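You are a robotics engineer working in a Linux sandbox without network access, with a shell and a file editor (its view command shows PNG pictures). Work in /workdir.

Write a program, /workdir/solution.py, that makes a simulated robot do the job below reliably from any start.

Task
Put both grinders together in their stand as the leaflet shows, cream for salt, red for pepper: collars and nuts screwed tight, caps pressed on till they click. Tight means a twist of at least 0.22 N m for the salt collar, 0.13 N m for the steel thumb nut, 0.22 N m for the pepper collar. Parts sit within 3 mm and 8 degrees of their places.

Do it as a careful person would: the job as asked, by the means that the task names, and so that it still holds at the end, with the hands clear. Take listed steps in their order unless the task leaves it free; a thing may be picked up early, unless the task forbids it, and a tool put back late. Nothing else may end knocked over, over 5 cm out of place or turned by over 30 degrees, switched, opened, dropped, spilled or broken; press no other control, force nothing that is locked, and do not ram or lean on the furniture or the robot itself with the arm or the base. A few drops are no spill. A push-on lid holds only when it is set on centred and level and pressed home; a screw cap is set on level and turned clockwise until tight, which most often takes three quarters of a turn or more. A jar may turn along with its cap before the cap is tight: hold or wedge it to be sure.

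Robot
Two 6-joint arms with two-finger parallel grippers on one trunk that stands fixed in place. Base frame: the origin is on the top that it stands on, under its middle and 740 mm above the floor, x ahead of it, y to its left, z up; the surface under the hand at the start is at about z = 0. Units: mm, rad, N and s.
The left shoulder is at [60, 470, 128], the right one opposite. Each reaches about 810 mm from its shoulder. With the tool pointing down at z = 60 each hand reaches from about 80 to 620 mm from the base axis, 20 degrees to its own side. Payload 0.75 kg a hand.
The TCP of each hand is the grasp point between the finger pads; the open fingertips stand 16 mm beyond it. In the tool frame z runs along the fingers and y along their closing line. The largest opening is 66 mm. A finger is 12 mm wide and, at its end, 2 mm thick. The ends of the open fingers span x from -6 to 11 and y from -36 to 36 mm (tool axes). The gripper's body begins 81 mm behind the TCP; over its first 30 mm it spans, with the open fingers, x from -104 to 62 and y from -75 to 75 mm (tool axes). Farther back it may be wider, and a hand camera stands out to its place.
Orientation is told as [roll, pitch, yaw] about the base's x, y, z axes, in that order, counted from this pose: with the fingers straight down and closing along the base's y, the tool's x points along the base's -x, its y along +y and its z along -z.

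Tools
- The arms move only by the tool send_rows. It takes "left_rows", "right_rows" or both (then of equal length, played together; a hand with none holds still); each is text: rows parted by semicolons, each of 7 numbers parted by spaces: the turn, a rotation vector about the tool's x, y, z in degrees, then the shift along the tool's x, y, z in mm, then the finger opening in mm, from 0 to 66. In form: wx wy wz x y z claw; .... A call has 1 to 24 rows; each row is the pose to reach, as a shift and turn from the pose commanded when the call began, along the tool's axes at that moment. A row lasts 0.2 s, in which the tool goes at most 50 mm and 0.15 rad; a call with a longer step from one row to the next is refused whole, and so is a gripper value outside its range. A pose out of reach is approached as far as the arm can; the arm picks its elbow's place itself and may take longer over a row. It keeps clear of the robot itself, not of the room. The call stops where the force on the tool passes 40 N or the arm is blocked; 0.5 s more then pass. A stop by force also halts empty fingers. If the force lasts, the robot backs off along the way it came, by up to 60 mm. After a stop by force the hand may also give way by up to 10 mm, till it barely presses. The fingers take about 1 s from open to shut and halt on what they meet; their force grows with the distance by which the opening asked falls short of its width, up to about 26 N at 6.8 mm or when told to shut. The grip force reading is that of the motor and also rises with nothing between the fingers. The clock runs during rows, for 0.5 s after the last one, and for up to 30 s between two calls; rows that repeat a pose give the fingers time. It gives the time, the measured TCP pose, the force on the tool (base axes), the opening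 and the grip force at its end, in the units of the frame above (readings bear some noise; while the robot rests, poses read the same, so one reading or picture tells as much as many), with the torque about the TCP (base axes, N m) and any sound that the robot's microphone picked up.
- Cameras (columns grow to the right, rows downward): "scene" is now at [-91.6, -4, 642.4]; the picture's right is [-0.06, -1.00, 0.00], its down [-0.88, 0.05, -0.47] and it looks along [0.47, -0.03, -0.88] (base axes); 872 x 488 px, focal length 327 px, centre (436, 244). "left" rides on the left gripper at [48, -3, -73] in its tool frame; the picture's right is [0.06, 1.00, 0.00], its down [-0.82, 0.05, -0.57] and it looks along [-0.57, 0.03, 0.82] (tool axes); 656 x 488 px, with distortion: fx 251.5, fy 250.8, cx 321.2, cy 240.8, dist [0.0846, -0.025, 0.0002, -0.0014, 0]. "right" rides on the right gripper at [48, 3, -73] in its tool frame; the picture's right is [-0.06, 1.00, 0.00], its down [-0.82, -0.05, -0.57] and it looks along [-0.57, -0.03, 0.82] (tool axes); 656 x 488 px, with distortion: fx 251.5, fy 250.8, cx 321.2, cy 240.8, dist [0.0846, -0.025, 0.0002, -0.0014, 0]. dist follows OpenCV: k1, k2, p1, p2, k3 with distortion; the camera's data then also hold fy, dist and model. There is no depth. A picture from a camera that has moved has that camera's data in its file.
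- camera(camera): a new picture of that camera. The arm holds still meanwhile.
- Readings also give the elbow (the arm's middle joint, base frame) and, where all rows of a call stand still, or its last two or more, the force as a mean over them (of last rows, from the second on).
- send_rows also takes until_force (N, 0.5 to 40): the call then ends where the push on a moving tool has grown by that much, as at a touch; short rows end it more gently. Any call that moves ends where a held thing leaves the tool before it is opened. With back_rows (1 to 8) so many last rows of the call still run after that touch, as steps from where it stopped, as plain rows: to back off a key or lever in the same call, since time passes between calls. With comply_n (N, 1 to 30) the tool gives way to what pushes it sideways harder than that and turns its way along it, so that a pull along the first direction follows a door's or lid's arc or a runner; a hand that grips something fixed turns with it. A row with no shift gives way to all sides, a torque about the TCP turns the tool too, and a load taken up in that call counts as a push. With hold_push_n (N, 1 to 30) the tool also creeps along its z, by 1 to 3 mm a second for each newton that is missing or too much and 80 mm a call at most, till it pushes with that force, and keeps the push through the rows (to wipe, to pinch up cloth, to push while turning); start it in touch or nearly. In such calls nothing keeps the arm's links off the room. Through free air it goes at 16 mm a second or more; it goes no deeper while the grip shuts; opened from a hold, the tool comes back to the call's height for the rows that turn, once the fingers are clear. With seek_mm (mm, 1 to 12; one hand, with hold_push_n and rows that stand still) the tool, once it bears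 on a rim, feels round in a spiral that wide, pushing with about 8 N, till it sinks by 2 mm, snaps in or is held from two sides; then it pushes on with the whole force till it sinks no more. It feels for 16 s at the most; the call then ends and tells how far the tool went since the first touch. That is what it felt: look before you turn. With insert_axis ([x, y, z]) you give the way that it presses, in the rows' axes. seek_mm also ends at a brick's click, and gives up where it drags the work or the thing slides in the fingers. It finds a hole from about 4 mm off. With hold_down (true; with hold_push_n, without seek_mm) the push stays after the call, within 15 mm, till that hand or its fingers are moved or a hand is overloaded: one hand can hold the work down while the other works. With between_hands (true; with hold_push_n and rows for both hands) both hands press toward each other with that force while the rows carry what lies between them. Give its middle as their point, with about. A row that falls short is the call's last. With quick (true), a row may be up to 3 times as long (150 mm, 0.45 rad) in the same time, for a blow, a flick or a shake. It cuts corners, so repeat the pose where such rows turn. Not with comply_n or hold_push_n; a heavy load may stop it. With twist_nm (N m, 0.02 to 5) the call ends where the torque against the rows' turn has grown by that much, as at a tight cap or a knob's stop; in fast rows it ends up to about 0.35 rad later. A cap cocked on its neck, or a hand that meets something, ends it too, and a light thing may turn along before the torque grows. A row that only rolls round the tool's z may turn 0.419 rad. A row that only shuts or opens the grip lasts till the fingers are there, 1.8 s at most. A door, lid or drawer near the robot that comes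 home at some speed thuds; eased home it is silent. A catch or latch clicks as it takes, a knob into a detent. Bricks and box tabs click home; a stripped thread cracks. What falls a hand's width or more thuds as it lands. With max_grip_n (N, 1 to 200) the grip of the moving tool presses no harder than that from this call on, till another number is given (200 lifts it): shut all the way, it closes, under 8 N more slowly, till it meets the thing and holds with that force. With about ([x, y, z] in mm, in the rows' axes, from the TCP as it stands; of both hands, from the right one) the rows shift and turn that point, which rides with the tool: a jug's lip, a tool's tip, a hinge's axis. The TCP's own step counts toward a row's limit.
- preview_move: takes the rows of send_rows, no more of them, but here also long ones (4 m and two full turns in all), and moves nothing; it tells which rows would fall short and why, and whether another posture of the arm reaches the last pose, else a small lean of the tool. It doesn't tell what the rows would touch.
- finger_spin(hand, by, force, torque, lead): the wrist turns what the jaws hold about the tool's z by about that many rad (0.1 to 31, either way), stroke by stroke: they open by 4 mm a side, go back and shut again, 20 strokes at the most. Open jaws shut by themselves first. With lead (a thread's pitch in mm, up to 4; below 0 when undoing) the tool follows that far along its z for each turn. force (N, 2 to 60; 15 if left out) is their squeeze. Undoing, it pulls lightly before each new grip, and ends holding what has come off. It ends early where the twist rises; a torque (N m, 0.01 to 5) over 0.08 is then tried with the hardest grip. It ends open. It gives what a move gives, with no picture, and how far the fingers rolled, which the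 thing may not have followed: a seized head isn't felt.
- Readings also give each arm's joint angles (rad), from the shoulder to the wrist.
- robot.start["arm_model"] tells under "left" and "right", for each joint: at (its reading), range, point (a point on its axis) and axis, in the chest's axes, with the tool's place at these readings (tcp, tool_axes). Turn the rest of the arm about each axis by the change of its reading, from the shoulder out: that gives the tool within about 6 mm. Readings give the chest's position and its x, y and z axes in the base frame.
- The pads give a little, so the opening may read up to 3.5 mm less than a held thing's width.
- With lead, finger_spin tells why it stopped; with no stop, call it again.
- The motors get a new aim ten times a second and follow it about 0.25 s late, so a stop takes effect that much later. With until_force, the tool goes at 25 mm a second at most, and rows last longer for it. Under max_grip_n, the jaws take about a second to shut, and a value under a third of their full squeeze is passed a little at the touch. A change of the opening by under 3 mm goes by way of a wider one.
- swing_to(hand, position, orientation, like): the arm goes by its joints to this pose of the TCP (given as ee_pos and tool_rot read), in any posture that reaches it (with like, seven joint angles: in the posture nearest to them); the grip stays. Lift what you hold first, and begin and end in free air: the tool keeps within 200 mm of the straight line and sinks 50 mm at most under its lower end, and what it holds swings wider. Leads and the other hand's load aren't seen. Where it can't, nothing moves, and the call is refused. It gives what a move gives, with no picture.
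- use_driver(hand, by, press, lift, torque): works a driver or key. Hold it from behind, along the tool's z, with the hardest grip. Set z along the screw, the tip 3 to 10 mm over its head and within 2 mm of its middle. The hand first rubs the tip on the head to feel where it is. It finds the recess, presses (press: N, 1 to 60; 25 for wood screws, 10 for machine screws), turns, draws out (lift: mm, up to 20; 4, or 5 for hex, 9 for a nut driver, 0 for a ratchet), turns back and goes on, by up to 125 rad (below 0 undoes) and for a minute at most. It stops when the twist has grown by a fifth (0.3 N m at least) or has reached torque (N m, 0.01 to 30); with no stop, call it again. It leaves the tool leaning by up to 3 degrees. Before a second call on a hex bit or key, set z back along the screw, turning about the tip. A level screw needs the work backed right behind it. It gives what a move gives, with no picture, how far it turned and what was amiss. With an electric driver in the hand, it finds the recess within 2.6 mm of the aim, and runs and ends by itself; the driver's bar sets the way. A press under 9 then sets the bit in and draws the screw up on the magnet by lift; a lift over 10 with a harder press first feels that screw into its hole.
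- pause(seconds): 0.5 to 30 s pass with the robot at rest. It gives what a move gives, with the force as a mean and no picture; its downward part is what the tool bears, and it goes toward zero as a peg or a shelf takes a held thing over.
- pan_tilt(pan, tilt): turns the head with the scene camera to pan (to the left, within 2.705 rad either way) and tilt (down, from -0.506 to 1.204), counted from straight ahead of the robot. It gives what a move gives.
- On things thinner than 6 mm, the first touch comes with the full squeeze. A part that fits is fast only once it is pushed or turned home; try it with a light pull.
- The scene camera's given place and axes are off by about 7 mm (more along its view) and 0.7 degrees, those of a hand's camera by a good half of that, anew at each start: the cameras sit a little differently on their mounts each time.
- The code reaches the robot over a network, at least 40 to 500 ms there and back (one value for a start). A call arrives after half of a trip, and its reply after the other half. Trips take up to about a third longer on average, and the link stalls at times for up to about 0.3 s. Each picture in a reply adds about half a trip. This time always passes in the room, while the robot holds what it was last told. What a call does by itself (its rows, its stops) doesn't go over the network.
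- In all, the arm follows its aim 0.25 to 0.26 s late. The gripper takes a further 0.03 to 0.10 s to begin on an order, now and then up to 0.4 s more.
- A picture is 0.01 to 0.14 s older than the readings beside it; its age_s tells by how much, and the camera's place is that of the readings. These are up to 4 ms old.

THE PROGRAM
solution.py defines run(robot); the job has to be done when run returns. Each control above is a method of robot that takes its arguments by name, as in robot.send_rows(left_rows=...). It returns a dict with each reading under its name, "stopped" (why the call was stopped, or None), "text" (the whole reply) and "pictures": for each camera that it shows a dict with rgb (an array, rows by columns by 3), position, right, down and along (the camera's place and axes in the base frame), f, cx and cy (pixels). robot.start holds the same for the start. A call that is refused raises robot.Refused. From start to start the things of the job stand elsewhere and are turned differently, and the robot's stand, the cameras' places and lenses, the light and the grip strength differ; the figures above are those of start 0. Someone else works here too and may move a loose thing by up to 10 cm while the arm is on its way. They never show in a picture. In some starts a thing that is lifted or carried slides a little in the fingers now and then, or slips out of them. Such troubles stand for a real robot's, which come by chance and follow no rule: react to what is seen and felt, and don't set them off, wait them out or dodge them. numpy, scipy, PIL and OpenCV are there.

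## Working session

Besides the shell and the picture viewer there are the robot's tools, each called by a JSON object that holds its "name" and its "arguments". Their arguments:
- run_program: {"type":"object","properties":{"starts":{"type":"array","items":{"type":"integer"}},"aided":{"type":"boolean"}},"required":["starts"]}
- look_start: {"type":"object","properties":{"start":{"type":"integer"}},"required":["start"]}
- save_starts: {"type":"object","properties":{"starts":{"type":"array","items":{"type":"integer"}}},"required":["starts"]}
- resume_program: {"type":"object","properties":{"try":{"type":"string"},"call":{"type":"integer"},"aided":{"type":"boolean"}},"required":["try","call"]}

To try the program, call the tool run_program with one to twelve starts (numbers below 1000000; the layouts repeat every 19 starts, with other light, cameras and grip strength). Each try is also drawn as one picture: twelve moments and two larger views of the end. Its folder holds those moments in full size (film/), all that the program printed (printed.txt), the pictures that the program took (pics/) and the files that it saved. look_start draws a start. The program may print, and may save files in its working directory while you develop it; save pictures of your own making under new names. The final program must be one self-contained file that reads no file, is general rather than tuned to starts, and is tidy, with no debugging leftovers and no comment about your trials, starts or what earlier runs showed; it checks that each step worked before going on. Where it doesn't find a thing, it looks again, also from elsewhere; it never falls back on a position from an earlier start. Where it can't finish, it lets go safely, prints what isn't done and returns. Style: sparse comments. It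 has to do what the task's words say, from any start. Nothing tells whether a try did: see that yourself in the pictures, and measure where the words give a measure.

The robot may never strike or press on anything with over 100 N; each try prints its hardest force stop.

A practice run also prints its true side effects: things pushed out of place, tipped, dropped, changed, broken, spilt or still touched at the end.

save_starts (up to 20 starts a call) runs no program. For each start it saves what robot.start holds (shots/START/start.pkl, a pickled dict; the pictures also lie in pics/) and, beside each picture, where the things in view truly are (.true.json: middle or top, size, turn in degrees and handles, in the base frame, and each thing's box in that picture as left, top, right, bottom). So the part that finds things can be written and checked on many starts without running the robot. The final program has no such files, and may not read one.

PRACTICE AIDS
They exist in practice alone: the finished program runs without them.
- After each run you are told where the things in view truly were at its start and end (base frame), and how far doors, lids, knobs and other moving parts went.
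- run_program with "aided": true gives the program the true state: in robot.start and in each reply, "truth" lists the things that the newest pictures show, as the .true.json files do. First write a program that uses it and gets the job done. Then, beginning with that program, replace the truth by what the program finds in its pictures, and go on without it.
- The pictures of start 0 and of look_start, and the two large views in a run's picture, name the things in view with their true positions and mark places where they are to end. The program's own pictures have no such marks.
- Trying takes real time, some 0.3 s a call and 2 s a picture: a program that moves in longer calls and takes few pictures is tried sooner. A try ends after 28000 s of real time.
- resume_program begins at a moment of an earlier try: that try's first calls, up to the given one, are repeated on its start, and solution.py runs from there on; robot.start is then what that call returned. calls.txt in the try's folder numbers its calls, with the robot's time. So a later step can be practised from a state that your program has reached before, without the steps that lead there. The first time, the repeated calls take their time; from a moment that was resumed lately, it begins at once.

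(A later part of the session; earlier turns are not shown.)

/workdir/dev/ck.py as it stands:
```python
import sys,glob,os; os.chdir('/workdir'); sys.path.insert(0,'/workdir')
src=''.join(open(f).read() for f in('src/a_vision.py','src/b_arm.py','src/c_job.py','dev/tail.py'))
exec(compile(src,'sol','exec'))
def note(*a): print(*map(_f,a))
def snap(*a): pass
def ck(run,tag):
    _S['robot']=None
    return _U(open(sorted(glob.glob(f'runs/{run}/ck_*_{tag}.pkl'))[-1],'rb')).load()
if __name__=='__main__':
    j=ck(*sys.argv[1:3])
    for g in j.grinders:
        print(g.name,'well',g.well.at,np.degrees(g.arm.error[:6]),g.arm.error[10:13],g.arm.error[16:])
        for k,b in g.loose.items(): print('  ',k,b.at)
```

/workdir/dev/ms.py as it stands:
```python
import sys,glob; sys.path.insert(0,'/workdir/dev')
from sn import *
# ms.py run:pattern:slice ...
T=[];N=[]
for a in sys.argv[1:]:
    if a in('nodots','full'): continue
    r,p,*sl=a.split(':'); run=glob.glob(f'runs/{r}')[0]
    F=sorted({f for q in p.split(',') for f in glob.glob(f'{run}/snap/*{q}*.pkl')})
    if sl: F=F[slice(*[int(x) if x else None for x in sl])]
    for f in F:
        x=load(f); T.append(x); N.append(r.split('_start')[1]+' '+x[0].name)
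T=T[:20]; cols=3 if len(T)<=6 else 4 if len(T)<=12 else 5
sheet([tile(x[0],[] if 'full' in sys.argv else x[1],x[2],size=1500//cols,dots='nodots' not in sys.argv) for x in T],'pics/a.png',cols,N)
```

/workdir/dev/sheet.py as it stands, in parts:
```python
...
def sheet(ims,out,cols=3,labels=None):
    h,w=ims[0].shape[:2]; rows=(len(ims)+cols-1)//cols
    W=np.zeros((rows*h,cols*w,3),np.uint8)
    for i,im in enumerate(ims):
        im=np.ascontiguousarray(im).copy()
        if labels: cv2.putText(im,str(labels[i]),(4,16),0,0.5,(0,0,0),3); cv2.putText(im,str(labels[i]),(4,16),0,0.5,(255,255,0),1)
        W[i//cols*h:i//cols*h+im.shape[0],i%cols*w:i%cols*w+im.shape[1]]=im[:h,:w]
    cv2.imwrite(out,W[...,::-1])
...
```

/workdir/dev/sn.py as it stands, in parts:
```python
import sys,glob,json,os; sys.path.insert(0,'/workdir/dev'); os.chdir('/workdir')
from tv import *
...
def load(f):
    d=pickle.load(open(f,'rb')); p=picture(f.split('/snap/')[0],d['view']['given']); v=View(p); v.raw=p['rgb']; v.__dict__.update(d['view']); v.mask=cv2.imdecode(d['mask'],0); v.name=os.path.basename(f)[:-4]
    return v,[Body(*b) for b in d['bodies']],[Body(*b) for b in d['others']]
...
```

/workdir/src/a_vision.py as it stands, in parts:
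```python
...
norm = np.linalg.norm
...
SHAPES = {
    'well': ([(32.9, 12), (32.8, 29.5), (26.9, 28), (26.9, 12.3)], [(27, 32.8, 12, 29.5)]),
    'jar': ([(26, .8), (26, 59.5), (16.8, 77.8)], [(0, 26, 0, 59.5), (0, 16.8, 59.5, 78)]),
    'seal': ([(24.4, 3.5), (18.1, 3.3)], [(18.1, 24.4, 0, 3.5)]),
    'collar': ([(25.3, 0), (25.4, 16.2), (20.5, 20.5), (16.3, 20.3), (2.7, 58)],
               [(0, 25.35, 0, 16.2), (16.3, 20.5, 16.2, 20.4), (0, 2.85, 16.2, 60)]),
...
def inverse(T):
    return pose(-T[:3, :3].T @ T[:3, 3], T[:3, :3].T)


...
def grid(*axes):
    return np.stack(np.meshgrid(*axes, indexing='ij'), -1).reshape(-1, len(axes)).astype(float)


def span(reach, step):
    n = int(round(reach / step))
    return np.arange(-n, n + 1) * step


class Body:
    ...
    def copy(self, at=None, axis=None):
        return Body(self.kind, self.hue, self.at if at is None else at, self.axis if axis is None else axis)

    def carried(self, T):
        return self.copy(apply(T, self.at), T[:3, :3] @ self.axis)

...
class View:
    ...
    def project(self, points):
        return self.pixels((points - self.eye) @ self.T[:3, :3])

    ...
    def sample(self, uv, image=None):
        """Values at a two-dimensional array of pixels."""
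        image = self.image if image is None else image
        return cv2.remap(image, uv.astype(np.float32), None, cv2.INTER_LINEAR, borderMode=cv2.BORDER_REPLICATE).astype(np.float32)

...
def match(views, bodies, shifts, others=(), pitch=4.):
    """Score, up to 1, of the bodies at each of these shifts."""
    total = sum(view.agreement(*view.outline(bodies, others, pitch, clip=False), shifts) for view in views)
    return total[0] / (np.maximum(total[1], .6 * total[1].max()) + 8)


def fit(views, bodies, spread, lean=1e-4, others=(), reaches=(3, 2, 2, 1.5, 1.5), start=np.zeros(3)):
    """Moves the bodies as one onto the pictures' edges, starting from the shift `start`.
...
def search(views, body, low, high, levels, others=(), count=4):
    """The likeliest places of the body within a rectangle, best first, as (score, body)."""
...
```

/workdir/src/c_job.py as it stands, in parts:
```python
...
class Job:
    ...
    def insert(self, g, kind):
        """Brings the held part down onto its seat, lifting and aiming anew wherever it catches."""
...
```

```bash
cd /workdir && for s in 7 0 8; do echo "== $s"; awk '/CK (salt|pepper)head/{f=1} /measure .* washer/{exit} f' runs/017_start$s/notes.txt | grep -v "  go\|preview" | cut -c1-150 | awk '/   off/{o=$0; next} /foot/{if(o)print o; o=""; print; next} {print}' | sed 's/inspect//' | head -64; done
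```

```text
== 7
314 CK pepperhead
316 pick pepper washer [  63.1 -261.5   11.0] [ 0.6 -0.5  0.1] 0.69 yaw -0.00 lean 0.00
319 gripped 15.90 miss [ 0.1 -0.5 -0.0] seen [-0.1 -0.5  0.3] in hand [ 2.0 -0.2 15.4] 0.64
323  far 15.90 in hand [ 3.5 -0.2 15.7] ax[0.1 0.1] 0.36 target [-0.1 -0.5  0.0] 0.53
325  near 15.90 in hand [ 2.9 -0.4 13.6] ax[0.0 0.1] 0.64 target [-0.1  0.0 -0.0] 0.58
327    off [ 0.0 -0.3  0.0] 130.30 probe 0
328    foot [  0.2   0.1 126.7] for 122 F 4.20
329    foot [ -0.2   0.4 117.1] for 118 F 3.50
330    foot [  0.0   0.9 117.1] for 113.13 F 3.00
331    foot [ -0.1   0.3 116.7] for 110.13 F 13.30
331 peck washer [ -0.1   0.3 116.7] rest 114
332  near 15.90 in hand [ 3.0 -0.3 13.5] ax[ 0.2 -0.0] 0.68 target [-0.5  0.2  0.1] 0.47
333    off [-0.6  0.6  0.0] 118.99 probe 0
335    foot [  0.5   0.3 117.0] for 113.75 F 2.50
336    foot [  0.3   0.9 116.5] for 109.75 F 11.90
336 peck washer [  0.3   0.9 116.5] rest 114
336  near 15.90 in hand [ 3.0 -0.2 13.5] ax[ 0.3 -0.2] 0.67 target [ 0.4 -0.0 -0.3] 0.51
338    off [-0.5 -0.6  0.0] 120.38 probe 0
340    foot [  0.2   0.2 117.0] for 113.53 F 6.00
340    foot [  0.1   0.6 116.9] for 109.53 F 14.80
340 peck washer [  0.1   0.6 116.9] rest 114
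341  near 15.90 in hand [ 3.0 -0.1 13.5] ax[ 0.2 -0.3] 0.67 target [0.7 0.1 0.2] 0.51
343    off [-1.2  0.3 -0.0] 121.45 probe 1
344    foot [  0.2   1.1 117.1] for 113.87 F 5.00
345    foot [  0.2   2.0 117.0] for 109.87 F 13.80
345 peck washer [  0.2   2.0 117.0] rest 114
346  near 15.90 in hand [ 3.0 -0.2 13.5] ax[-0.0 -0.6] 0.67 target [1.1 1.2 0.3] 0.45
348    off [-0.1 -0.2 -0.0] 121.61 probe -1
349    foot [  0.2  -0.3 117.6] for 114.01 F 3.50
349    foot [ -1.2   0.5 116.8] for 110.01 F 13.70
349 peck washer [ -1.2   0.5 116.8] rest 114
350  near 15.90 in hand [ 3.0 -0.1 13.4] ax[ 0.2 -0.7] 0.64 target [-0.2 -0.2 -0.1] 0.46
351    off [0.0 0.6 0.0] 120.86 probe 0
352    foot [ -0.7   0.6 117.2] for 113.78 F 5.00
353    foot [ -0.6   1.1 117.1] for 109.78 F 12.70
353 peck washer [ -0.6   1.1 117.1] rest 114
353  near 15.90 in hand [ 3.1 -0.1 13.4] ax[ 0.2 -0.8] 0.63 target [-0.8 -0.5 -0.0] 0.50
354    off [ 0.3 -0.2 -0.0] 121.37 probe 1.50
355    foot [ -1.9  -0.1 117.0] for 114.11 F 8.20
355 peck washer [ -1.9  -0.1 117.0] rest 114
356  near 15.90 in hand [ 3.1 -0.1 13.4] ax[ 0.2 -1.0] 0.67 target [ 0.9 -0.2 -0.2] 0.46
356    off [-0.2  0.3  0.0] 119.58 probe -1.50
357    foot [ -0.8   1.0 117.2] for 114.01 F 5.30
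358    foot [ -0.4   2.3 117.1] for 110.01 F 14.20
358 peck washer [ -0.4   2.3 117.1] rest 114
359  near 15.90 in hand [ 3.1 -0.1 13.4] ax[ 0.2 -1.1] 0.69 target [-0.2  0.3 -0.2] 0.45
360    off [-0.6 -1.0  0.0] 120.66 probe 0
362    foot [  0.1   0.7 117.5] for 114.14 F 5.30
363    foot [ -0.4   1.0 117.1] for 110.14 F 16.20
363 peck washer [ -0.4   1.0 117.1] rest 114
363  near 15.90 in hand [ 3.1  0.0 13.3] ax[ 0.3 -1.0] 0.65 target [-0.5 -0.3  0.3] 0.54
364    off [ 0.2  0.1 -0.0] 121.40 probe 2.50
365    foot [ -2.7  -0.3 117.2] for 114.12 F 5.60
366    foot [ -2.5   0.1 117.1] for 110.12 F 15.20
366 peck washer [ -2.5   0.1 117.1] rest 114
367  near 15.90 in hand [ 3.1 -0.1 13.4] ax[-0.0 -1.1] 0.66 target [ 0.4 -0.0  0.2] 0.47
368    off [ 0.7 -0.4 -0.0] 120.78 probe -2.50
370    foot [  2.0   0.8 117.8] for 114.05 F 3.90
371    foot [  1.4   2.7 117.6] for 110.05 F 13.20
371 peck washer [  1.4   2.7 117.6] rest 114
372  near 15.90 in hand [ 3.8  0.2 12.4] ax[-0.7 -0.9] 0.56 target [ 0.8 -0.0  0.2] 0.47
372    off [-0.5  0.5  0.0] 122.43 probe 0
373    foot [ -2.7  -0.1 118.0] for 114.64 F 6.60
373 peck washer [ -2.7  -0.1 118.0] rest 114
== 0
449 CK salthead
452 pick salt washer [ 58.8 244.7  11.0] [-0.3  0.1 -0.0] 0.74 yaw 0.00 lean 0.00
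456 gripped 15.80 miss [ 0.3 -1.0  0.5] seen [-0.2 -1.5 -0.2] in hand [ 2.5 -0.0 16.8] 0.64
460  far 15.80 in hand [ 3.0 -0.1 19.1] ax[-0.4  0.2] 0.45 target [0.2 0.1 0.1] 0.57
463  near 15.80 in hand [ 3.1 -0.2 19.2] ax[-0.7  0.2] 0.35 target [-0.1 -0.0  0.1] 0.56
466    off [-0.8 -0.2  0.0] 128.12 probe 0
468    foot [  0.3  -0.4 123.7] for 122 F 1.50
468    foot [  0.2  -0.5 123.5] for 118 F 8.30
468 peck washer [  0.2  -0.5 123.5] rest 114
470  near 15.80 in hand [ 3.4 -0.2 18.4] ax[-0.8  0.2] 0.38 target [0.0 0.2 0.1] 0.54
472    off [0.5 0.5 0.0] 127.57 probe 0
474    foot [ -0.3  -0.5 123.7] for 120.53 F 8.20
474 peck washer [ -0.3  -0.5 123.7] rest 114
475  near 15.80 in hand [ 3.7 -0.4 17.6] ax[-0.8  0.2] 0.36 target [-0.1 -0.2  0.0] 0.55
478    off [-0.5 -0.7  0.0] 127.50 probe 0
480    foot [  1.1   0.9 125.4] for 120.72 F 6.50
480 peck washer [  1.1   0.9 125.4] rest 114
480  near 15.80 in hand [ 3.3 -0.2 16.3] ax[-0.3  0.3] 0.42 target [-0.3  0.0  0.1] 0.56
483    off [-0.3 -0.1  0.0] 130.29 probe 1
484    foot [ -1.3  -0.4 125.5] for 122 F 3.00
485    foot [ -1.2  -0.8 125.3] for 118 F 13.50
485 peck washer [ -1.2  -0.8 125.3] rest 114
486  near 15.80 in hand [ 3.2  0.1 16.3] ax[-0.5  0.4] 0.47 target [-0.7  0.2 -0.0] 0.60
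489    off [ 0.5  1.2 -0.0] 130.77 probe -1
491    foot [  1.8  -2.5 126.8] for 122 F 6.40
491 peck washer [  1.8  -2.5 126.8] rest 114
492  near 15.80 in hand [ 2.7  0.1 17.1] ax[-0.5  0.5] 0.47 target [ 0.1 -0.1 -0.1] 0.61
495    off [-0.0 -0.5  0.0] 127.30 probe 0
496    foot [  0.7  -0.6 124.7] for 122 F 3.50
497    foot [  0.9  -1.1 124.8] for 118 F 11.10
497 peck washer [  0.9  -1.1 124.8] rest 114
498  near 15.80 in hand [ 3.2 -0.1 18.4] ax[-0.6  0.5] 0.42 target [ 0.0 -0.2 -0.1] 0.56
499    off [-0.5 -0.3  0.0] 125.60 probe 1.50
500    foot [ -2.0  -0.3 123.7] for 121.78 F 2.70
501    foot [ -1.4  -0.3 118.0] for 117.78 F 1.30
502    foot [ -0.2  -0.3 112.7] for 113.97 F 2.40
503    foot [ -0.3   0.2 112.2] for 110.97 F 1.10
504    foot [  0.6  -1.3 112.1] for 107.97 F 7.40
504 peck washer [  0.6  -1.3 112.1] rest 114
== 8
347 CK pepperhead
349 pick pepper washer [  54.3 -272.1   11.0] [-1.2  3.8  0.1] 0.73 yaw 0.00 lean 0.00
354 gripped 15.90 miss [-0.1 -2.0 -1.1] seen [-0.3 -2.9  0.0] in hand [ 1.7 -0.1 15.1] 0.68
358  far 15.90 in hand [ 2.2 -0.0 14.8] ax[-0.3 -1.0] 0.59 target [-0.5  0.2 -0.2] 0.67
360  near 15.90 in hand [ 3.8  0.1 12.7] ax[-0.4 -1.2] 0.48 target [ 0.1 -0.3 -0.2] 0.65
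362    off [0.2 0.2 0.0] 132.82 probe 0
364    foot [  0.9   0.0 129.1] for 122 F 9.20
364 peck washer [  0.9   0.0 129.1] rest 114
365  near 15.90 in hand [ 4.2  0.1 11.6] ax[-1.3 -1.2] 0.60 target [ 0.1  0.3 -0.3] 0.61
367    off [0.0 0.9 0.0] 130.54 probe 0
369    foot [  0.9  -0.2 129.8] for 122 F 10.70
369 peck washer [  0.9  -0.2 129.8] rest 114
370  near 15.90 in hand [ 3.6  0.2 12.5] ax[-1.9 -1.3] 0.62 target [-0.0 -0.2 -0.4] 0.61
372    off [-0.1  1.0  0.0] 129.02 probe 0
374    foot [  0.6  -1.3 129.0] for 122 F 8.40
374 peck washer [  0.6  -1.3 129.0] rest 114
375  near 15.90 in hand [ 5.5  0.4 10.3] ax[-1.3 -1.3] 0.48 target [-0.0  0.2 -0.3] 0.65
377    off [-0.4  0.5  0.0] 132.82 probe 1
378    foot [ -1.1   1.1 129.6] for 122 F 11.40
378 peck washer [ -1.1   1.1 129.6] rest 114
379  near 15.90 in hand [5.8 0.8 9.6] ax[-1.7 -1.5] 0.49 target [ 0.0  0.3 -0.4] 0.63
382    off [ 1.2 -0.6 -0.0] 130.57 probe -1
384    foot [  1.9  -0.5 130.5] for 122 F 10.80
384 peck washer [  1.9  -0.5 130.5] rest 114
385  near 15.90 in hand [ 5.2  0.5 10.8] ax[-2.1 -1.4] 0.53 target [ 0.1  1.5 -0.1] 0.57
387    off [1.2 0.1 0.0] 129.70 probe 0
389    foot [  0.8   0.2 127.9] for 122 F 6.20
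389 peck washer [  0.8   0.2 127.9] rest 114
390  near 15.90 in hand [4.4 0.3 8.9] ax[-2.1 -1.5] 0.43 target [ 0.3 -2.2 -0.0] 0.63
392    off [ 0.1 -1.6  0.1] 131.83 probe 1.50
394    foot [ -2.4   0.8 122.9] for 122 F 1.10
395    foot [ -2.9   1.5 121.3] for 118 F 6.00
396    foot [ -2.5   2.0 121.2] for 114 F 6.90
396 peck washer [ -2.5   2.0 121.2] rest 114
397  near 15.90 in hand [ 3.4  0.5 13.9] ax[-1.9 -1.4] 0.42 target [ 3.1 -0.0  0.1] 0.42
400    off [ 1.4  1.2 -0.1] 124.89 probe -1.50
401    foot [  0.7  -0.6 124.0] for 118.21 F 8.80
401 peck washer [  0.7  -0.6 124.0] rest 114
402  near 15.90 in hand [ 1.4  0.5 13.9] ax[-1.9 -1.4] 0.32 target [-3.1  0.3 -0.3] 0.62
404    off [-0.1  0.8  0.0] 127.85 probe 0
406    foot [  1.1   0.8 123.1] for 120.96 F 1.30
407    foot [  0.9   0.6 118.0] for 116.96 F 1.70
408    foot [  0.3   1.7 116.2] for 114 F 3.30
409    foot [  0.1   0.5 116.2] for 111 F 7.90
409 peck washer [  0.1   0.5 116.2] rest 114
```

```bash
cd /workdir && python3 dev/ms.py 017_start7:near_washer:0:4 017_start0:near_washer:0:4 017_start8:near_washer:0:4; for s in 0 1 3 12 17 2 4 7 8 10 11; do echo -n "$s: "; grep -E "peck" runs/017_start$s/notes.txt | awk '{print $3}' | uniq -c | tr -s ' \n' ' '; echo; done
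```

```text
0:  1 jar 2 seal 1 collar 1 spring 1 ring 1 cone 1 head 7 washer 2 nut 
1:  1 jar 1 seal 1 collar 1 spring 1 ring 1 cone 1 head 1 washer 1 nut 
3:  2 jar 1 seal 2 collar 1 spring 1 ring 1 cone 2 head 1 washer 
12:  1 jar 1 seal 1 collar 1 spring 1 ring 1 cone 1 head 1 washer 
17:  1 jar 3 seal 2 collar 1 spring 2 ring 2 cone 1 head 2 washer 1 nut 
2:  1 jar 1 seal 1 collar 
4:  1 jar 1 seal 1 collar 1 spring 1 ring 1 cone 1 head 1 washer 1 nut 
7:  2 jar 1 seal 1 collar 1 spring 1 ring 1 cone 1 head 13 washer 7 nut 
8:  1 jar 1 seal 1 collar 1 spring 1 ring 1 cone 1 head 9 washer 
10:  1 jar 1 seal 3 collar 1 spring 1 ring 2 cone 1 head 14 washer 3 nut 
11:  1 jar 1 seal 1 collar 
```

View /workdir/pics/a.png

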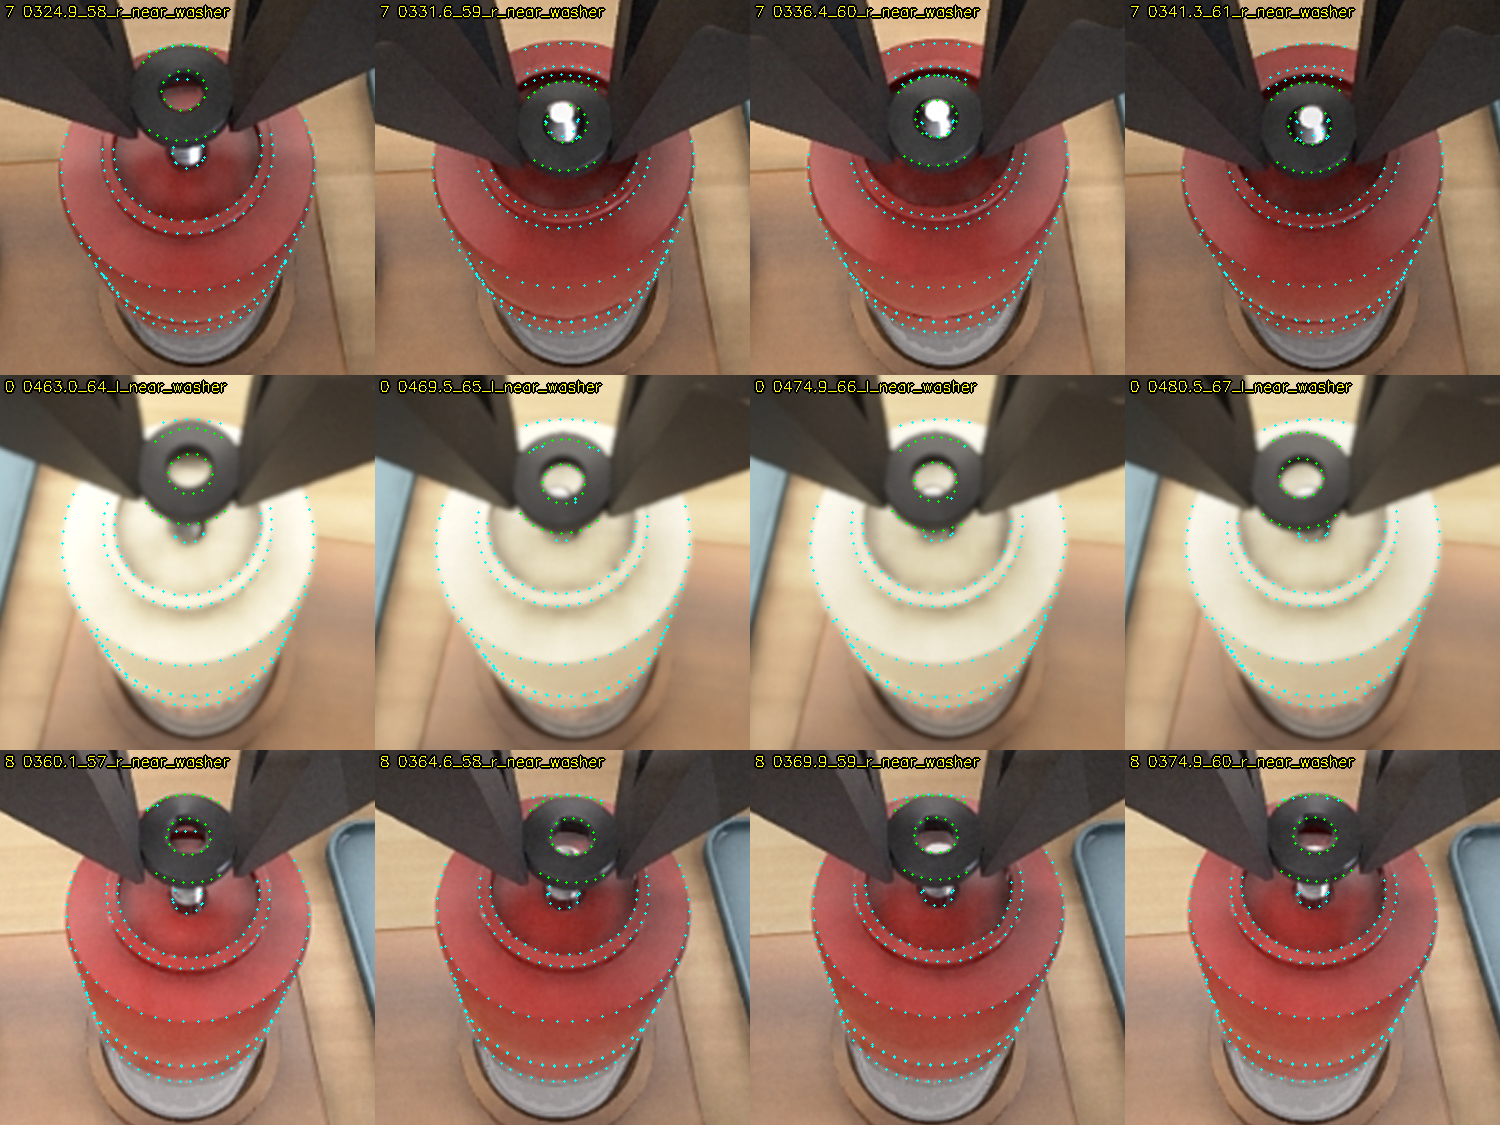

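```bash
cd /workdir && python3 - <<'E'
import glob,re,numpy as np
np.set_printoptions(precision=1,suppress=True)
for f in sorted(glob.glob('runs/01[67]*/notes.txt')):
    out=[];k=None
    for l in open(f):
        w=l.split()
        if w[1]=='pick': k=w[3]
        m=re.search(r'in hand \[(.*?)\]',l)
        if not m: continue
        v=np.array(m[1].split(),float)
        if w[1]=='gripped': v0=v
        elif w[2]=='far' : out.append(f'{k[:3]}{v[0]-v0[0]:+.1f},{v[2]-v0[2]:+.1f}')
    print(f.split('/')[1],' '.join(out))
E
cat > dev/w1.py <<'E'
import sys,glob; sys.path.insert(0,'/workdir/dev')
from sn import *
import a_vision as A
kind=sys.argv[1]
V={'washer':[[(8.9,3.8),(3.7,3.8)],[(8.9,3.8),(3.7,3.8),(8.9,.2),(3.7,.2)],[(8.9,3.7),(3.7,3.8),(8.8,.6),(3.7,.4)],[(8.9,3.7),(3.6,3.8),(8.6,1),(3.6,1)]]}[kind]
for run in sorted(glob.glob('runs/017*')):
    F=sorted(glob.glob(f'{run}/snap/*grip_{kind}*.pkl'))[:1]
    if not F: continue
    G=sorted(glob.glob(f'{run}/snap/*far_{kind}*.pkl'))[:1]+sorted(glob.glob(f'{run}/snap/*near_{kind}*.pkl'))[:1]
    L=[load(f) for f in F+G]
    for c in V:
        A.SHAPES[kind]=(c,A.SHAPES[kind][1]); s=''
        v,B,O=L[0]; b=B[0].copy(); (b,),sc,_=fit([v],[b],(2,2,.1)); T0=v.T@inverse(v.mount); h=b.carried(inverse(T0)); s+=f'{h.at} {sc:.2f} |'
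        for v,B,O in L[1:]:
            T=v.T@inverse(v.mount); p=h.carried(T); sl=grid([0],[0],span(8,.5))@T[:3,:3].T
            p.at+=sl[np.argmax(match([v],[p],sl)-.008*norm(sl,axis=1))]
            (p,),sc,_=fit([v],[p],(.6,.6,.3),.02); s+=f'{p.carried(inverse(T)).at-h.at} {sc:.2f} |'
        print(run[9:],s)
E
python3 dev/w1.py washer
```

```text
016_start1 jar-0.2,+2.3 jar-0.2,+1.5 sea+0.0,-0.1
016_start12 jar-0.3,-0.1 jar-0.1,-0.4 sea+0.0,-0.3
016_start17 jar+0.0,+0.1 jar+0.0,+0.0 sea-0.1,+0.1
016_start2 jar-0.2,+0.1 jar-0.4,-0.1 sea-0.1,+0.3
016_start5 jar+0.2,+0.2 jar-0.7,-0.1 sea+0.2,-0.2 sea-0.2,+0.0 col+0.1,-0.1 col-0.1,-0.9 col-0.3,+0.1 col-0.3,+0.1
016_start9 jar-0.3,+0.0 jar-0.1,+0.0
017_start0 jar-0.4,-0.1 sea+0.1,-0.1 col+0.0,+0.0 spr+0.0,+0.0 rin+0.0,+0.0 con+0.0,-0.1 hea+0.0,+0.2 was+0.5,+2.3 nut-0.4,+0.4
017_start1 jar-0.3,+0.0 sea-0.1,-0.2 col+0.0,-0.2 spr+0.0,+0.0 rin+0.0,+1.6 con+0.0,+0.0 hea+0.1,+0.0 was+0.7,+2.3 nut+0.2,-0.7
017_start10 jar+0.2,+0.0 sea+0.2,-0.2 col-0.1,-0.2 spr+0.0,+0.0 rin+0.2,-0.2 con+0.1,-0.1 hea+0.1,+0.3 was+1.5,+0.4 was+0.1,-0.2 nut+0.2,-0.7
017_start11 jar-0.5,-0.1 sea+0.1,+0.0 col-0.2,+0.1
017_start12 jar-0.2,-0.1 sea-0.2,+0.2 col+0.0,-0.1 spr+0.0,+0.0 rin+0.1,-0.1 con+0.0,-0.1 hea+0.1,+0.0 was+0.3,-0.2
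017_start17 jar-0.2,-0.1 sea-0.2,+0.1 col+0.1,-0.3 spr+0.0,+0.0 rin+0.0,+0.0 con+0.0,+0.0 hea+0.0,+0.1 was+1.3,+0.3 nut-0.1,-0.2
017_start2 jar-0.4,-0.1 sea+0.2,+0.1 col-0.1,+0.0
017_start3 jar+0.1,+0.2 sea+0.1,-0.2 col+0.2,-0.3 spr+0.0,+0.0 rin+0.0,+0.0 con+0.1,+0.0 hea+0.1,+0.1 was+1.5,+0.4 nut+0.2,-0.5 nut+0.3,-0.6 nut+0.1,-0.6
017_start4 jar-0.3,-0.1 sea+0.1,-0.1 col-0.2,-0.3 spr+0.0,+0.0 rin+0.0,+0.0 con+0.0,+0.0 hea+0.0,+0.1 was+0.0,+0.2 nut+0.4,+0.0
017_start6 
017_start7 jar+0.3,+0.1 sea-0.1,-0.2 col+0.0,-0.1 spr+0.0,+0.0 rin+0.1,-0.2 con+0.0,-0.1 hea+0.2,+0.1 was+1.5,+0.3 was-0.4,+0.7 nut+0.3,-0.6
017_start8 jar-0.1,-0.2 sea+0.1,+0.0 col-0.2,+0.0 spr+0.0,+0.0 rin+0.0,+0.0 con+0.0,+0.0 hea-0.2,+0.2 was+0.5,-0.3
start0 [ 2.51 -0.05 16.83] 0.64 |[ 0.72 -0.15  1.62] 0.43 |[ 0.46 -0.14  2.59] 0.37 |
start0 [ 2.58  0.02 16.83] 0.63 |[-0.51  0.06  0.97] 0.62 |[-0.14 -0.    0.57] 0.62 |
start0 [ 2.59 -0.1  16.82] 0.57 |[-0.38  0.15  0.9 ] 0.58 |[0.01 0.07 0.5 ] 0.61 |
start0 [ 2.48 -0.35 16.83] 0.51 |[-0.08  0.36  0.85] 0.49 |[-0.04  0.36  1.37] 0.51 |
start1 [ 0.84 -0.27 15.17] 0.71 |[0.7  0.14 2.13] 0.41 |[0.71 0.14 2.13] 0.40 |
start1 [ 0.87 -0.19 15.16] 0.68 |[-0.47  0.23  0.9 ] 0.67 |[-0.21  0.18  0.5 ] 0.63 |
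start1 [ 0.87 -0.25 15.16] 0.64 |[-0.62  0.28  1.25] 0.62 |[-0.08  0.24  0.38] 0.62 |
start1 [ 0.8  -0.37 15.16] 0.56 |[-0.49  0.39  1.3 ] 0.49 |[-0.52  0.31  1.32] 0.45 |
start10 [ 3.36 -0.29 14.73] 0.60 |[-0.68  0.13  1.33] 0.65 |[0.03 0.2  0.02] 0.74 |
start10 [ 3.41 -0.   14.73] 0.65 |[-0.03 -0.07  0.03] 0.75 |[ 0.   -0.03  0.01] 0.70 |
start10 [ 3.45  0.07 14.72] 0.59 |[ 0.02 -0.12 -0.08] 0.72 |[ 0.02  0.05 -0.08] 0.66 |
start10 [ 3.4   0.16 14.73] 0.47 |[ 0.05 -0.17 -0.03] 0.58 |[-0.01  0.06 -0.04] 0.54 |
start12 [ 0.33 -0.06 17.  ] 0.68 |[-0.78  0.04  1.38] 0.65 |[ 0.73 -0.04  2.14] 0.39 |
start12 [ 0.39 -0.04 17.  ] 0.71 |[ 0.13 -0.04 -0.42] 0.72 |[-0.01 -0.02  0.07] 0.68 |
start12 [ 0.44  0.03 16.99] 0.64 |[ 0.26 -0.07 -0.46] 0.71 |[ 0.09 -0.05  0.02] 0.67 |
start12 [ 0.39  0.12 17.  ] 0.51 |[-0.73 -0.09  1.33] 0.54 |[ 0.28 -0.15 -0.  ] 0.55 |
start17 [ 2.82 -0.29 15.03] 0.61 |[-0.72  0.32  1.43] 0.62 |[-0.59  0.32  1.45] 0.59 |
start17 [ 2.82 -0.27 15.03] 0.61 |[-0.23  0.29  0.51] 0.68 |[-0.15  0.29  0.54] 0.68 |
start17 [ 2.88 -0.32 15.02] 0.56 |[-0.43  0.33  0.87] 0.61 |[-0.3   0.32  0.89] 0.63 |
start17 [ 2.83 -0.41 15.03] 0.49 |[-0.34  0.42  0.89] 0.52 |[-0.17  0.39  0.89] 0.52 |
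start3 [ 1.36 -0.29 16.44] 0.76 |[-0.74  0.29  1.35] 0.63 |[-0.75  0.29  1.36] 0.61 |
start3 [ 1.36 -0.21 16.44] 0.73 |[0.01 0.22 0.05] 0.72 |[-0.18  0.21  0.46] 0.70 |
start3 [ 1.34 -0.23 16.44] 0.68 |[-0.67  0.3   1.28] 0.63 |[-0.3   0.28  0.86] 0.62 |
start3 [ 1.33 -0.36 16.44] 0.60 |[-0.62  0.42  1.32] 0.53 |[-0.52  0.37  1.35] 0.45 |
start4 [ 1.5   0.15 16.42] 0.63 |[ 0.01 -0.1   0.06] 0.71 |[-0.17 -0.13 -0.07] 0.64 |
start4 [ 1.56  0.14 16.42] 0.69 |[-0.01 -0.14  0.03] 0.77 |[-0.02 -0.16 -0.04] 0.67 |
start4 [ 1.6   0.28 16.41] 0.63 |[ 0.02 -0.27 -0.02] 0.70 |[-0.03 -0.28 -0.04] 0.57 |
start4 [ 1.6   0.41 16.42] 0.51 |[ 0.04 -0.34 -0.  ] 0.57 |[-0.36 -0.35  0.44] 0.46 |
start7 [ 1.99 -0.44 15.39] 0.64 |[-0.17  0.16  0.39] 0.63 |[-0.22  0.09  0.39] 0.62 |
start7 [ 2.04 -0.25 15.39] 0.63 |[ 0.03  0.1  -0.09] 0.72 |[-0.01  0.04 -0.07] 0.65 |
start7 [ 2.03 -0.43 15.39] 0.58 |[ 0.07  0.21 -0.11] 0.65 |[ 0.06  0.07 -0.08] 0.58 |
start7 [ 1.94 -0.57 15.4 ] 0.53 |[-0.07  0.37  0.4 ] 0.52 |[-0.17  0.22  0.4 ] 0.47 |
start8 [ 1.68 -0.27 15.07] 0.68 |[-0.79  0.12  1.81] 0.53 |[-0.19 -0.05  0.93] 0.53 |
start8 [ 1.71 -0.18 15.07] 0.69 |[-0.15  0.18  0.49] 0.67 |[-0.11  0.06  0.49] 0.59 |
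start8 [ 1.75 -0.22 15.06] 0.64 |[-0.08  0.21  0.41] 0.66 |[-0.03  0.11  0.43] 0.60 |
start8 [ 1.73 -0.29 15.07] 0.53 |[0.04 0.32 0.43] 0.58 |[0.06 0.07 0.42] 0.54 |
```

```bash
cd /workdir && for a in "3 373 379" "12 346 353" "8 408 415" "4 364 371" "1 339 346"; do set -- $a; echo "== $1"; awk -v a=$2 -v b=$3 '$1>a && $1<b {print $1,$3,$4,"F",$24,$25,$26,"w",$NF}' runs/017_start$1/trace.txt; done; for s in 0 1 3 12 17 2 4 7 8 10 11; do python3 dev/ck.py 017_start$s survey | grep well | cut -c1-120; done; grep -h "pick .* nut\|set down\|gripped 1[89]\|gripped 20" runs/017_start*/notes.txt | cut -c1-140
```

```text
== 3
373.90 send 1 F -0.70000 1.70000 15.30000 w 16.10000
374.70 swing 0 F 0.10000 0.20000 2.20000 w 16.10000
376.10 send 1 F 0.00000 -0.30000 -0.60000 w 18.30000
377.30 send 3 F 0.10000 -0.60000 -1.80000 w 18.30000
378.50 send 2 F -2.00000 2.60000 -1.60000 w 18.90000
== 12
346.30 send 1 F 1.90000 -4.10000 2.40000 w 15.90000
347.10 send 1 F 1.50000 -1.70000 11.60000 w 15.90000
347.90 swing 0 F 0.10000 1.40000 -1.50000 w 15.90000
349.20 send 1 F 0.50000 0.40000 -0.60000 w 19.80000
350.40 send 3 F 0.20000 -1.10000 -2.50000 w 19.80000
351.80 send 2 F -1.70000 2.70000 -0.50000 w 22.10000
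== 8
408.10 send 1 F 1.40000 2.00000 2.80000 w 15.90000
409.00 send 1 F 0.50000 3.00000 7.40000 w 15.90000
409.90 swing 0 F 1.00000 -0.70000 2.10000 w 15.90000
411.00 send 1 F -0.10000 1.10000 -0.20000 w 18.70000
412.30 send 3 F -0.10000 0.10000 -1.70000 w 18.70000
413.50 send 2 F -0.30000 2.00000 -1.00000 w 19.30000
== 4
364.60 send 1 F 1.00000 3.70000 3.90000 w 15.60000
365.50 send 1 F -0.60000 0.40000 13.00000 w 15.60000
366.50 swing 0 F -0.70000 0.60000 2.40000 w 15.60000
367.90 send 1 F 0.50000 0.00000 0.30000 w 19.00000
369.20 send 3 F 0.30000 0.70000 -0.70000 w 19.70000
370.30 send 2 F 0.30000 0.90000 -1.60000 w 66.00000
== 1
339.40 send 1 F -0.60000 -1.90000 4.30000 w 15.80000
340.20 send 1 F 0.20000 1.50000 13.70000 w 15.80000
341.00 swing 0 F 0.10000 0.30000 3.80000 w 15.80000
342.30 send 1 F -1.00000 0.10000 0.70000 w 19.10000
343.50 send 3 F -0.40000 1.30000 -1.50000 w 19.80000
345.00 send 2 F -0.20000 1.00000 -1.00000 w 66.00000
salt well [175.3  46.8   0.0] [-0.2 -0.6 -0.1  1.0  1.1 -0.0] [ 0.6 -0.0  0.4] [ 0.9  0.8 -1.6]
pepper well [170.3 -56.8   0.0] [-0.5 -0.0  0.2  1.2  1.4 -1.9] [ 0.6  0.2 -0.0] [ 1.2 -0.6  0.0]
salt well [203.3  20.9  -0.0] [-1.5 -0.6  0.2  4.9 -0.5 -1.4] [0.7 0.2 0.2] [ 1.1  1.0 -1.0]
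pepper well [222.1 -81.3   0.0] [-0.6 -0.4  0.0  1.3 -0.1  2.0] [ 0.5  0.4 -0.1] [ 0.4 -2.6  0.6]
salt well [175.0  39.8   0.0] [-0.2  0.4 -0.4  0.4 -0.6  1.1] [0.8 0.2 0.0] [-0.1  0.1 -0.3]
pepper well [197.7 -61.7   0.0] [ 0.7  0.6 -0.5 -2.0 -1.4 -1.1] [ 0.4  0.4 -0.2] [-0.1  1.1  0.9]
salt well [146.1  31.1   0.0] [ 1.2 -0.7  0.2 -1.0 -2.0 -2.7] [ 0.7 -0.0  0.3] [-0.5  2.0 -1.0]
pepper well [176.8 -68.0   0.0] [-1.8 -0.4  0.2  3.4  2.2 -1.2] [ 0.7  0.5 -0.1] [ 1.4 -0.8  0.5]
salt well [240.3  16.8  -0.0] [-0.9 -0.5  0.0  2.2  0.2 -0.6] [ 0.7 -0.3  0.0] [-0.9  1.8 -0.4]
pepper well [242.4 -87.0  -0.0] [-0.3 -0.1  0.1  1.9 -1.8 -2.6] [ 0.5  0.2 -0.2] [-1.6 -1.2  0.9]
salt well [221.3  29.0   0.0] [-0.4 -0.5  0.6  0.9 -1.4  0.4] [ 0.4 -0.2 -0.2] [-0.2  0.1  0.6]
pepper well [192.1 -70.7   0.0] [ 0.9 -0.5  0.2 -2.3 -1.5 -1.9] [0.7 0.3 0.1] [-0.3  2.0 -0.2]
salt well [200.1  43.4   0.0] [ 0.1 -0.5  0.0  0.4 -0.3 -0.9] [ 2.2 -0.1 -0.2] [-0.4  0.6  0.7]
pepper well [188.5 -59.8   0.0] [-1.0 -0.4 -0.2  2.2  1.0 -0.6] [ 0.6  0.4 -0.1] [ 0.3 -0.4  0.2]
salt well [206.7  39.2   0.0] [-0.2 -0.7  0.1  1.8 -1.2 -2.2] [0.6 0.0 0.1] [-0.1 -1.0 -0.4]
pepper well [205.7 -64.8   0.0] [ 0.1  0.6 -0.3 -2.1  1.3  0.4] [ 0.8  0.3 -0.4] [0.4 1.8 1.8]
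salt well [189.3  34.2   0.0] [ 0.4  0.2  0.1 -3.5  1.3 -1.2] [0.5 0.1 0.1] [ 1.0 -1.5 -0.7]
pepper well [190.3 -69.6   0.0] [ 1.6  0.3 -0.7 -3.4 -0.9  1.1] [0.3 0.7 0.1] [ 0.5  2.3 -0.2]
salt well [185.7  29.9   0.0] [-0.6 -0.4 -0.3  3.8 -0.2  1.9] [0.7 0.0 0.2] [ 0.3  1.8 -1.0]
pepper well [184.5 -74.1   0.0] [-0.9 -0.1  0.8  1.1  1.6 -2.3] [ 0.8  0.4 -0.3] [ 0.4 -2.8  1.4]
salt well [183.7  34.8   0.0] [-0.3  0.0  0.2 -0.2  1.6  1.2] [0.9 0.0 0.0] [ 0.5  1.4 -0.0]
pepper well [184.0 -69.1   0.0] [-0.8 -0.5 -0.4  2.9  1.9 -4.3] [0.6 0.4 0.1] [ 0.8 -0.9 -0.4]
520 pick salt nut [ 56.6 322.0   4.0] [-0.2  0.6 -0.3] 0.68 yaw -1.31 lean 0.00
524 gripped 19.20 miss [0.5 0.4 0.1] seen [ 1.8  0.5 -0.2] in hand [ 0.8  0.1 19.2] 0.48
352 pick salt nut [ 66.5 314.9   4.0] [ 1.0  2.1 -0.2] 0.57 yaw -1.05 lean 0.00
355 gripped 19.80 miss [0.3 0.3 0.5] seen [-0.3  0.1  0.1] in hand [ 0.9  0.0 19.2] 0.57
399 set down [ 243.9 -345.5    7.4] [ 244.1 -345.2    4.0]
434 pick pepper nut [  59.4 -350.9    4.0] [ 0.0 -0.6 -0.3] 0.50 yaw 1.57 lean 0.20
438 gripped 19.70 miss [-0.3  0.2 -0.1] seen [ 0.4 -0.4 -0.2] in hand [ 0.0 -0.2 19.8] 0.56
444 set down [ 244.2 -345.2    3.2] [ 244.1 -345.2    4.0]
448 pick pepper nut [ 244.2 -345.2    4.0] [ 0.8  0.6 -0.4] 0.60 yaw -0.00 lean 0.00
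452 gripped 19.70 miss [ 0.5 -0.2  0.1] seen [-0.5 -0.3 -0.2] in hand [ 1.3  0.0 18.3] 0.56
363 pick salt nut [ 63.7 324.2   4.0] [10.0 13.8  0.0] 0.10 yaw -1.57 lean 0.00
445 pick salt nut [ 63.6 317.0   4.0] [ 0.3  1.5 -0.1] 0.68 yaw -1.05 lean 0.00
449 gripped 19.80 miss [-0.7 -0.1  0.8] seen [0.0 0.1 0.1] in hand [ 1.1 -0.0 19.2] 0.59
386 pick salt nut [ 65.6 315.6   4.0] [-0.1  6.4 -0.2] 0.60 yaw -1.31 lean 0.00
390 gripped 19.50 miss [-0.5 -0.3  0.4] seen [0.1 0.4 0.3] in hand [ 0.3  0.0 18.8] 0.70
416 set down [257.6 167.6   3.9] [256.6 167.4   4.0]
420 pick salt nut [257.6 167.6   4.0] [ 0.2  1.4 -0.3] 0.68 yaw -0.00 lean 0.00
424 gripped 19.50 miss [-0.4  0.4 -0.6] seen [0.1 1.4 0.1] in hand [ 0.2 -0.0 18.6] 0.69
448 set down [257.3 168.0   4.2] [256.6 167.4   4.0]
452 pick salt nut [257.3 168.0   4.0] [ 0.7  1.7 -0.2] 0.64 yaw -0.00 lean 0.00
456 gripped 19.20 miss [ 0.8 -0.3 -1.0] seen [-0.2  0.6  0.2] in hand [ 1.1  0.0 18.2] 0.69
382 pick pepper nut [  48.5 -342.6    4.0] [-0.4  1.1 -0.0] 0.52 yaw 1.31 lean 0.20
386 gripped 19.40 miss [ 0.1 -0.0  0.3] seen [-0.0 -0.3 -0.1] in hand [-0.8 -0.0 19.9] 0.55
393 set down [ 239.1 -193.2    5.0] [ 239.1 -193.0    4.0]
398 pick pepper nut [ 239.1 -193.2    4.0] [ 0.6 -0.6 -0.1] 0.64 yaw -0.00 lean 0.00
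402 gripped 19.00 miss [-0.1 -0.4  0.7] seen [ 0.9 -1.4 -0.1] in hand [-0.1 -0.3 18.9] 0.40
377 set down [ 250.1 -188.2    8.3] [ 250.2 -188.3    4.0]
407 pick pepper nut [  61.0 -338.7    4.0] [ 1.4 -0.2 -0.0] 0.62 yaw 1.31 lean 0.20
410 gripped 19.20 miss [ 0.4 -0.2  0.3] seen [1.0 0.1 0.2] in hand [-0.5 -0.0 18.8] 0.54
417 set down [ 250.2 -188.1    3.2] [ 250.2 -188.3    4.0]
421 pick pepper nut [ 250.2 -188.1    4.0] [ 0.6 -0.1 -0.2] 0.63 yaw -0.00 lean 0.00
424 gripped 19.20 miss [-0.4  0.7  0.3] seen [-0.3  1.2  0.0] in hand [ 0.6 -0.0 18.2] 0.74
```

```bash
cd /workdir && cat > dev/rib.py <<'E'
import sys,glob; sys.path.insert(0,'/workdir/dev')
from sn import *
T=[]
for run,k,R in (('017_start1','seal',45),('017_start2','seal',45),('017_start1','washer',22),('017_start7','washer',22)):
    v,B,O=load(sorted(glob.glob(f'runs/{run}/snap/*over_{k}*.pkl'))[0]); c=B[0].at
    g=grid(np.linspace(R,-R,700),np.linspace(R,-R,700)); P=np.c_[g+c[:2],np.full(len(g),11)]
    im=v.sample(v.project(P).reshape(700,700,2),v.raw).astype(np.uint8); im=(255*(im/255.)**.6).astype(np.uint8)
    for t in range(-R//5*5,R,5):
        u=int(350-t*350/R); cv2.line(im,(u,0),(u,12+10*(t%10==0)),(255,255,0),1); cv2.line(im,(0,u),(12+10*(t%10==0),u),(255,255,0),1)
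    T.append(im)
sheet(T,'pics/a.png',2,['a','b','c','d'])
E
python3 dev/rib.py; grep -h "pick pepper seal\|gripped 4[678]" runs/017_start*/notes.txt | cut -c1-130;  grep -h "preview" runs/017_start2/notes.txt | cut -c1-130
```

```text
122 gripped 46.40 miss [-0.6  1.1 -1.1] seen [ 0.8 -0.0 -0.3] in hand [ 1.0  0.0 17.1] 0.85
106 gripped 46.50 miss [-0.0  0.1  0.2] seen [-0.2 -1.1  0.5] in hand [ 1.4 -0.1 15.9] 0.74
98 pick pepper seal [ 149.0 -348.2   11.0] [-0.3 -0.4  0.2] 0.90 yaw 0.79 lean 0.00
102 gripped 47.70 miss [ 0.1 -0.3  0.6] seen [ 0.0 -0.4 -0.2] in hand [ 1.6 -0.1 17.6] 0.83
104 pick pepper seal [ 140.4 -344.1   11.0] [ 0.4 -0.0  0.5] 0.88 yaw 0.79 lean 0.00
108 gripped 47.70 miss [-0.1 -0.7 -0.6] seen [-0.3  0.1  1.4] in hand [ 1.1 -0.0 15.3] 0.69
103 gripped 47.80 miss [ 0.5 -0.1  0.1] seen [-0.3  0.5  0.3] in hand [ 1.6 -0.0 15.5] 0.80
109 gripped 46.20 miss [ 0.0 -0.2 -0.1] seen [-0.2 -1.4  0.6] in hand [ 2.0 -0.1 15.2] 0.79
121 pick pepper seal [ 159.4 -353.2   11.0] [-0.1 -0.2  0.3] 0.83 yaw 0.79 lean 0.00
126 gripped 47.80 miss [-0.7  0.2  0.3] seen [ 0.2 -0.0 -0.2] in hand [ 0.5 -0.1 17.5] 0.67
112 gripped 48.00 miss [-0.2  0.2 -0.3] seen [0.1 1.3 0.2] in hand [ 0.7  0.0 15.2] 0.74
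111 pick pepper seal [ 138.7 -345.5   11.0] [-0.2  0.1  0.6] 0.87 yaw 0.79 lean 0.00
116 gripped 47.60 miss [-0.6  0.2  0.1] seen [0.1 0.0 0.3] in hand [ 0.2 -0.1 17.0] 0.76
102 pick pepper seal [ 150.8 -341.8   11.0] [-0.1 -0.2  0.9] 0.87 yaw 0.79 lean 0.00
106 gripped 47.80 miss [0.3 0.3 0.6] seen [-0.1 -0.0  1.8] in hand [ 2.2  0.0 15.6] 0.65
113 pick pepper seal [ 144.8 -349.4   11.0] [-0.4  0.1  0.8] 0.90 yaw 1.05 lean 0.00
117 gripped 46.40 miss [-0.6 -0.7  0.6] seen [-0.1  0.1  0.6] in hand [ 0.9 -0.0 16.5] 0.77
116 preview [ 158.9 -357.2   24.2] 0.00  row 2 (row 2: the arm would meet the robot's body; short by 71.0 mm and 0.0 rad; no clear
116 preview [ 158.8 -356.8   24.2] 0.26  row 2 (row 2: the arm would meet the robot's body; short by 63.0 mm and 0.0 rad; no clear
116 preview [ 158.8 -357.6   24.2] -0.26  row 1, 2 (row 1: the arm would meet the robot's body; short by 4.0 mm and 0.0 rad; no cl
116 preview [ 158.7 -356.4   25.8] 0.52  row 2 (row 2: the arm would meet the robot's body; short by 31.0 mm and 0.0 rad; no clear
116 preview [ 158.7 -357.9   25.8] -0.52  row 2 (row 2: the arm would meet the robot's body; short by 76.0 mm and 0.017 rad; no cl
```

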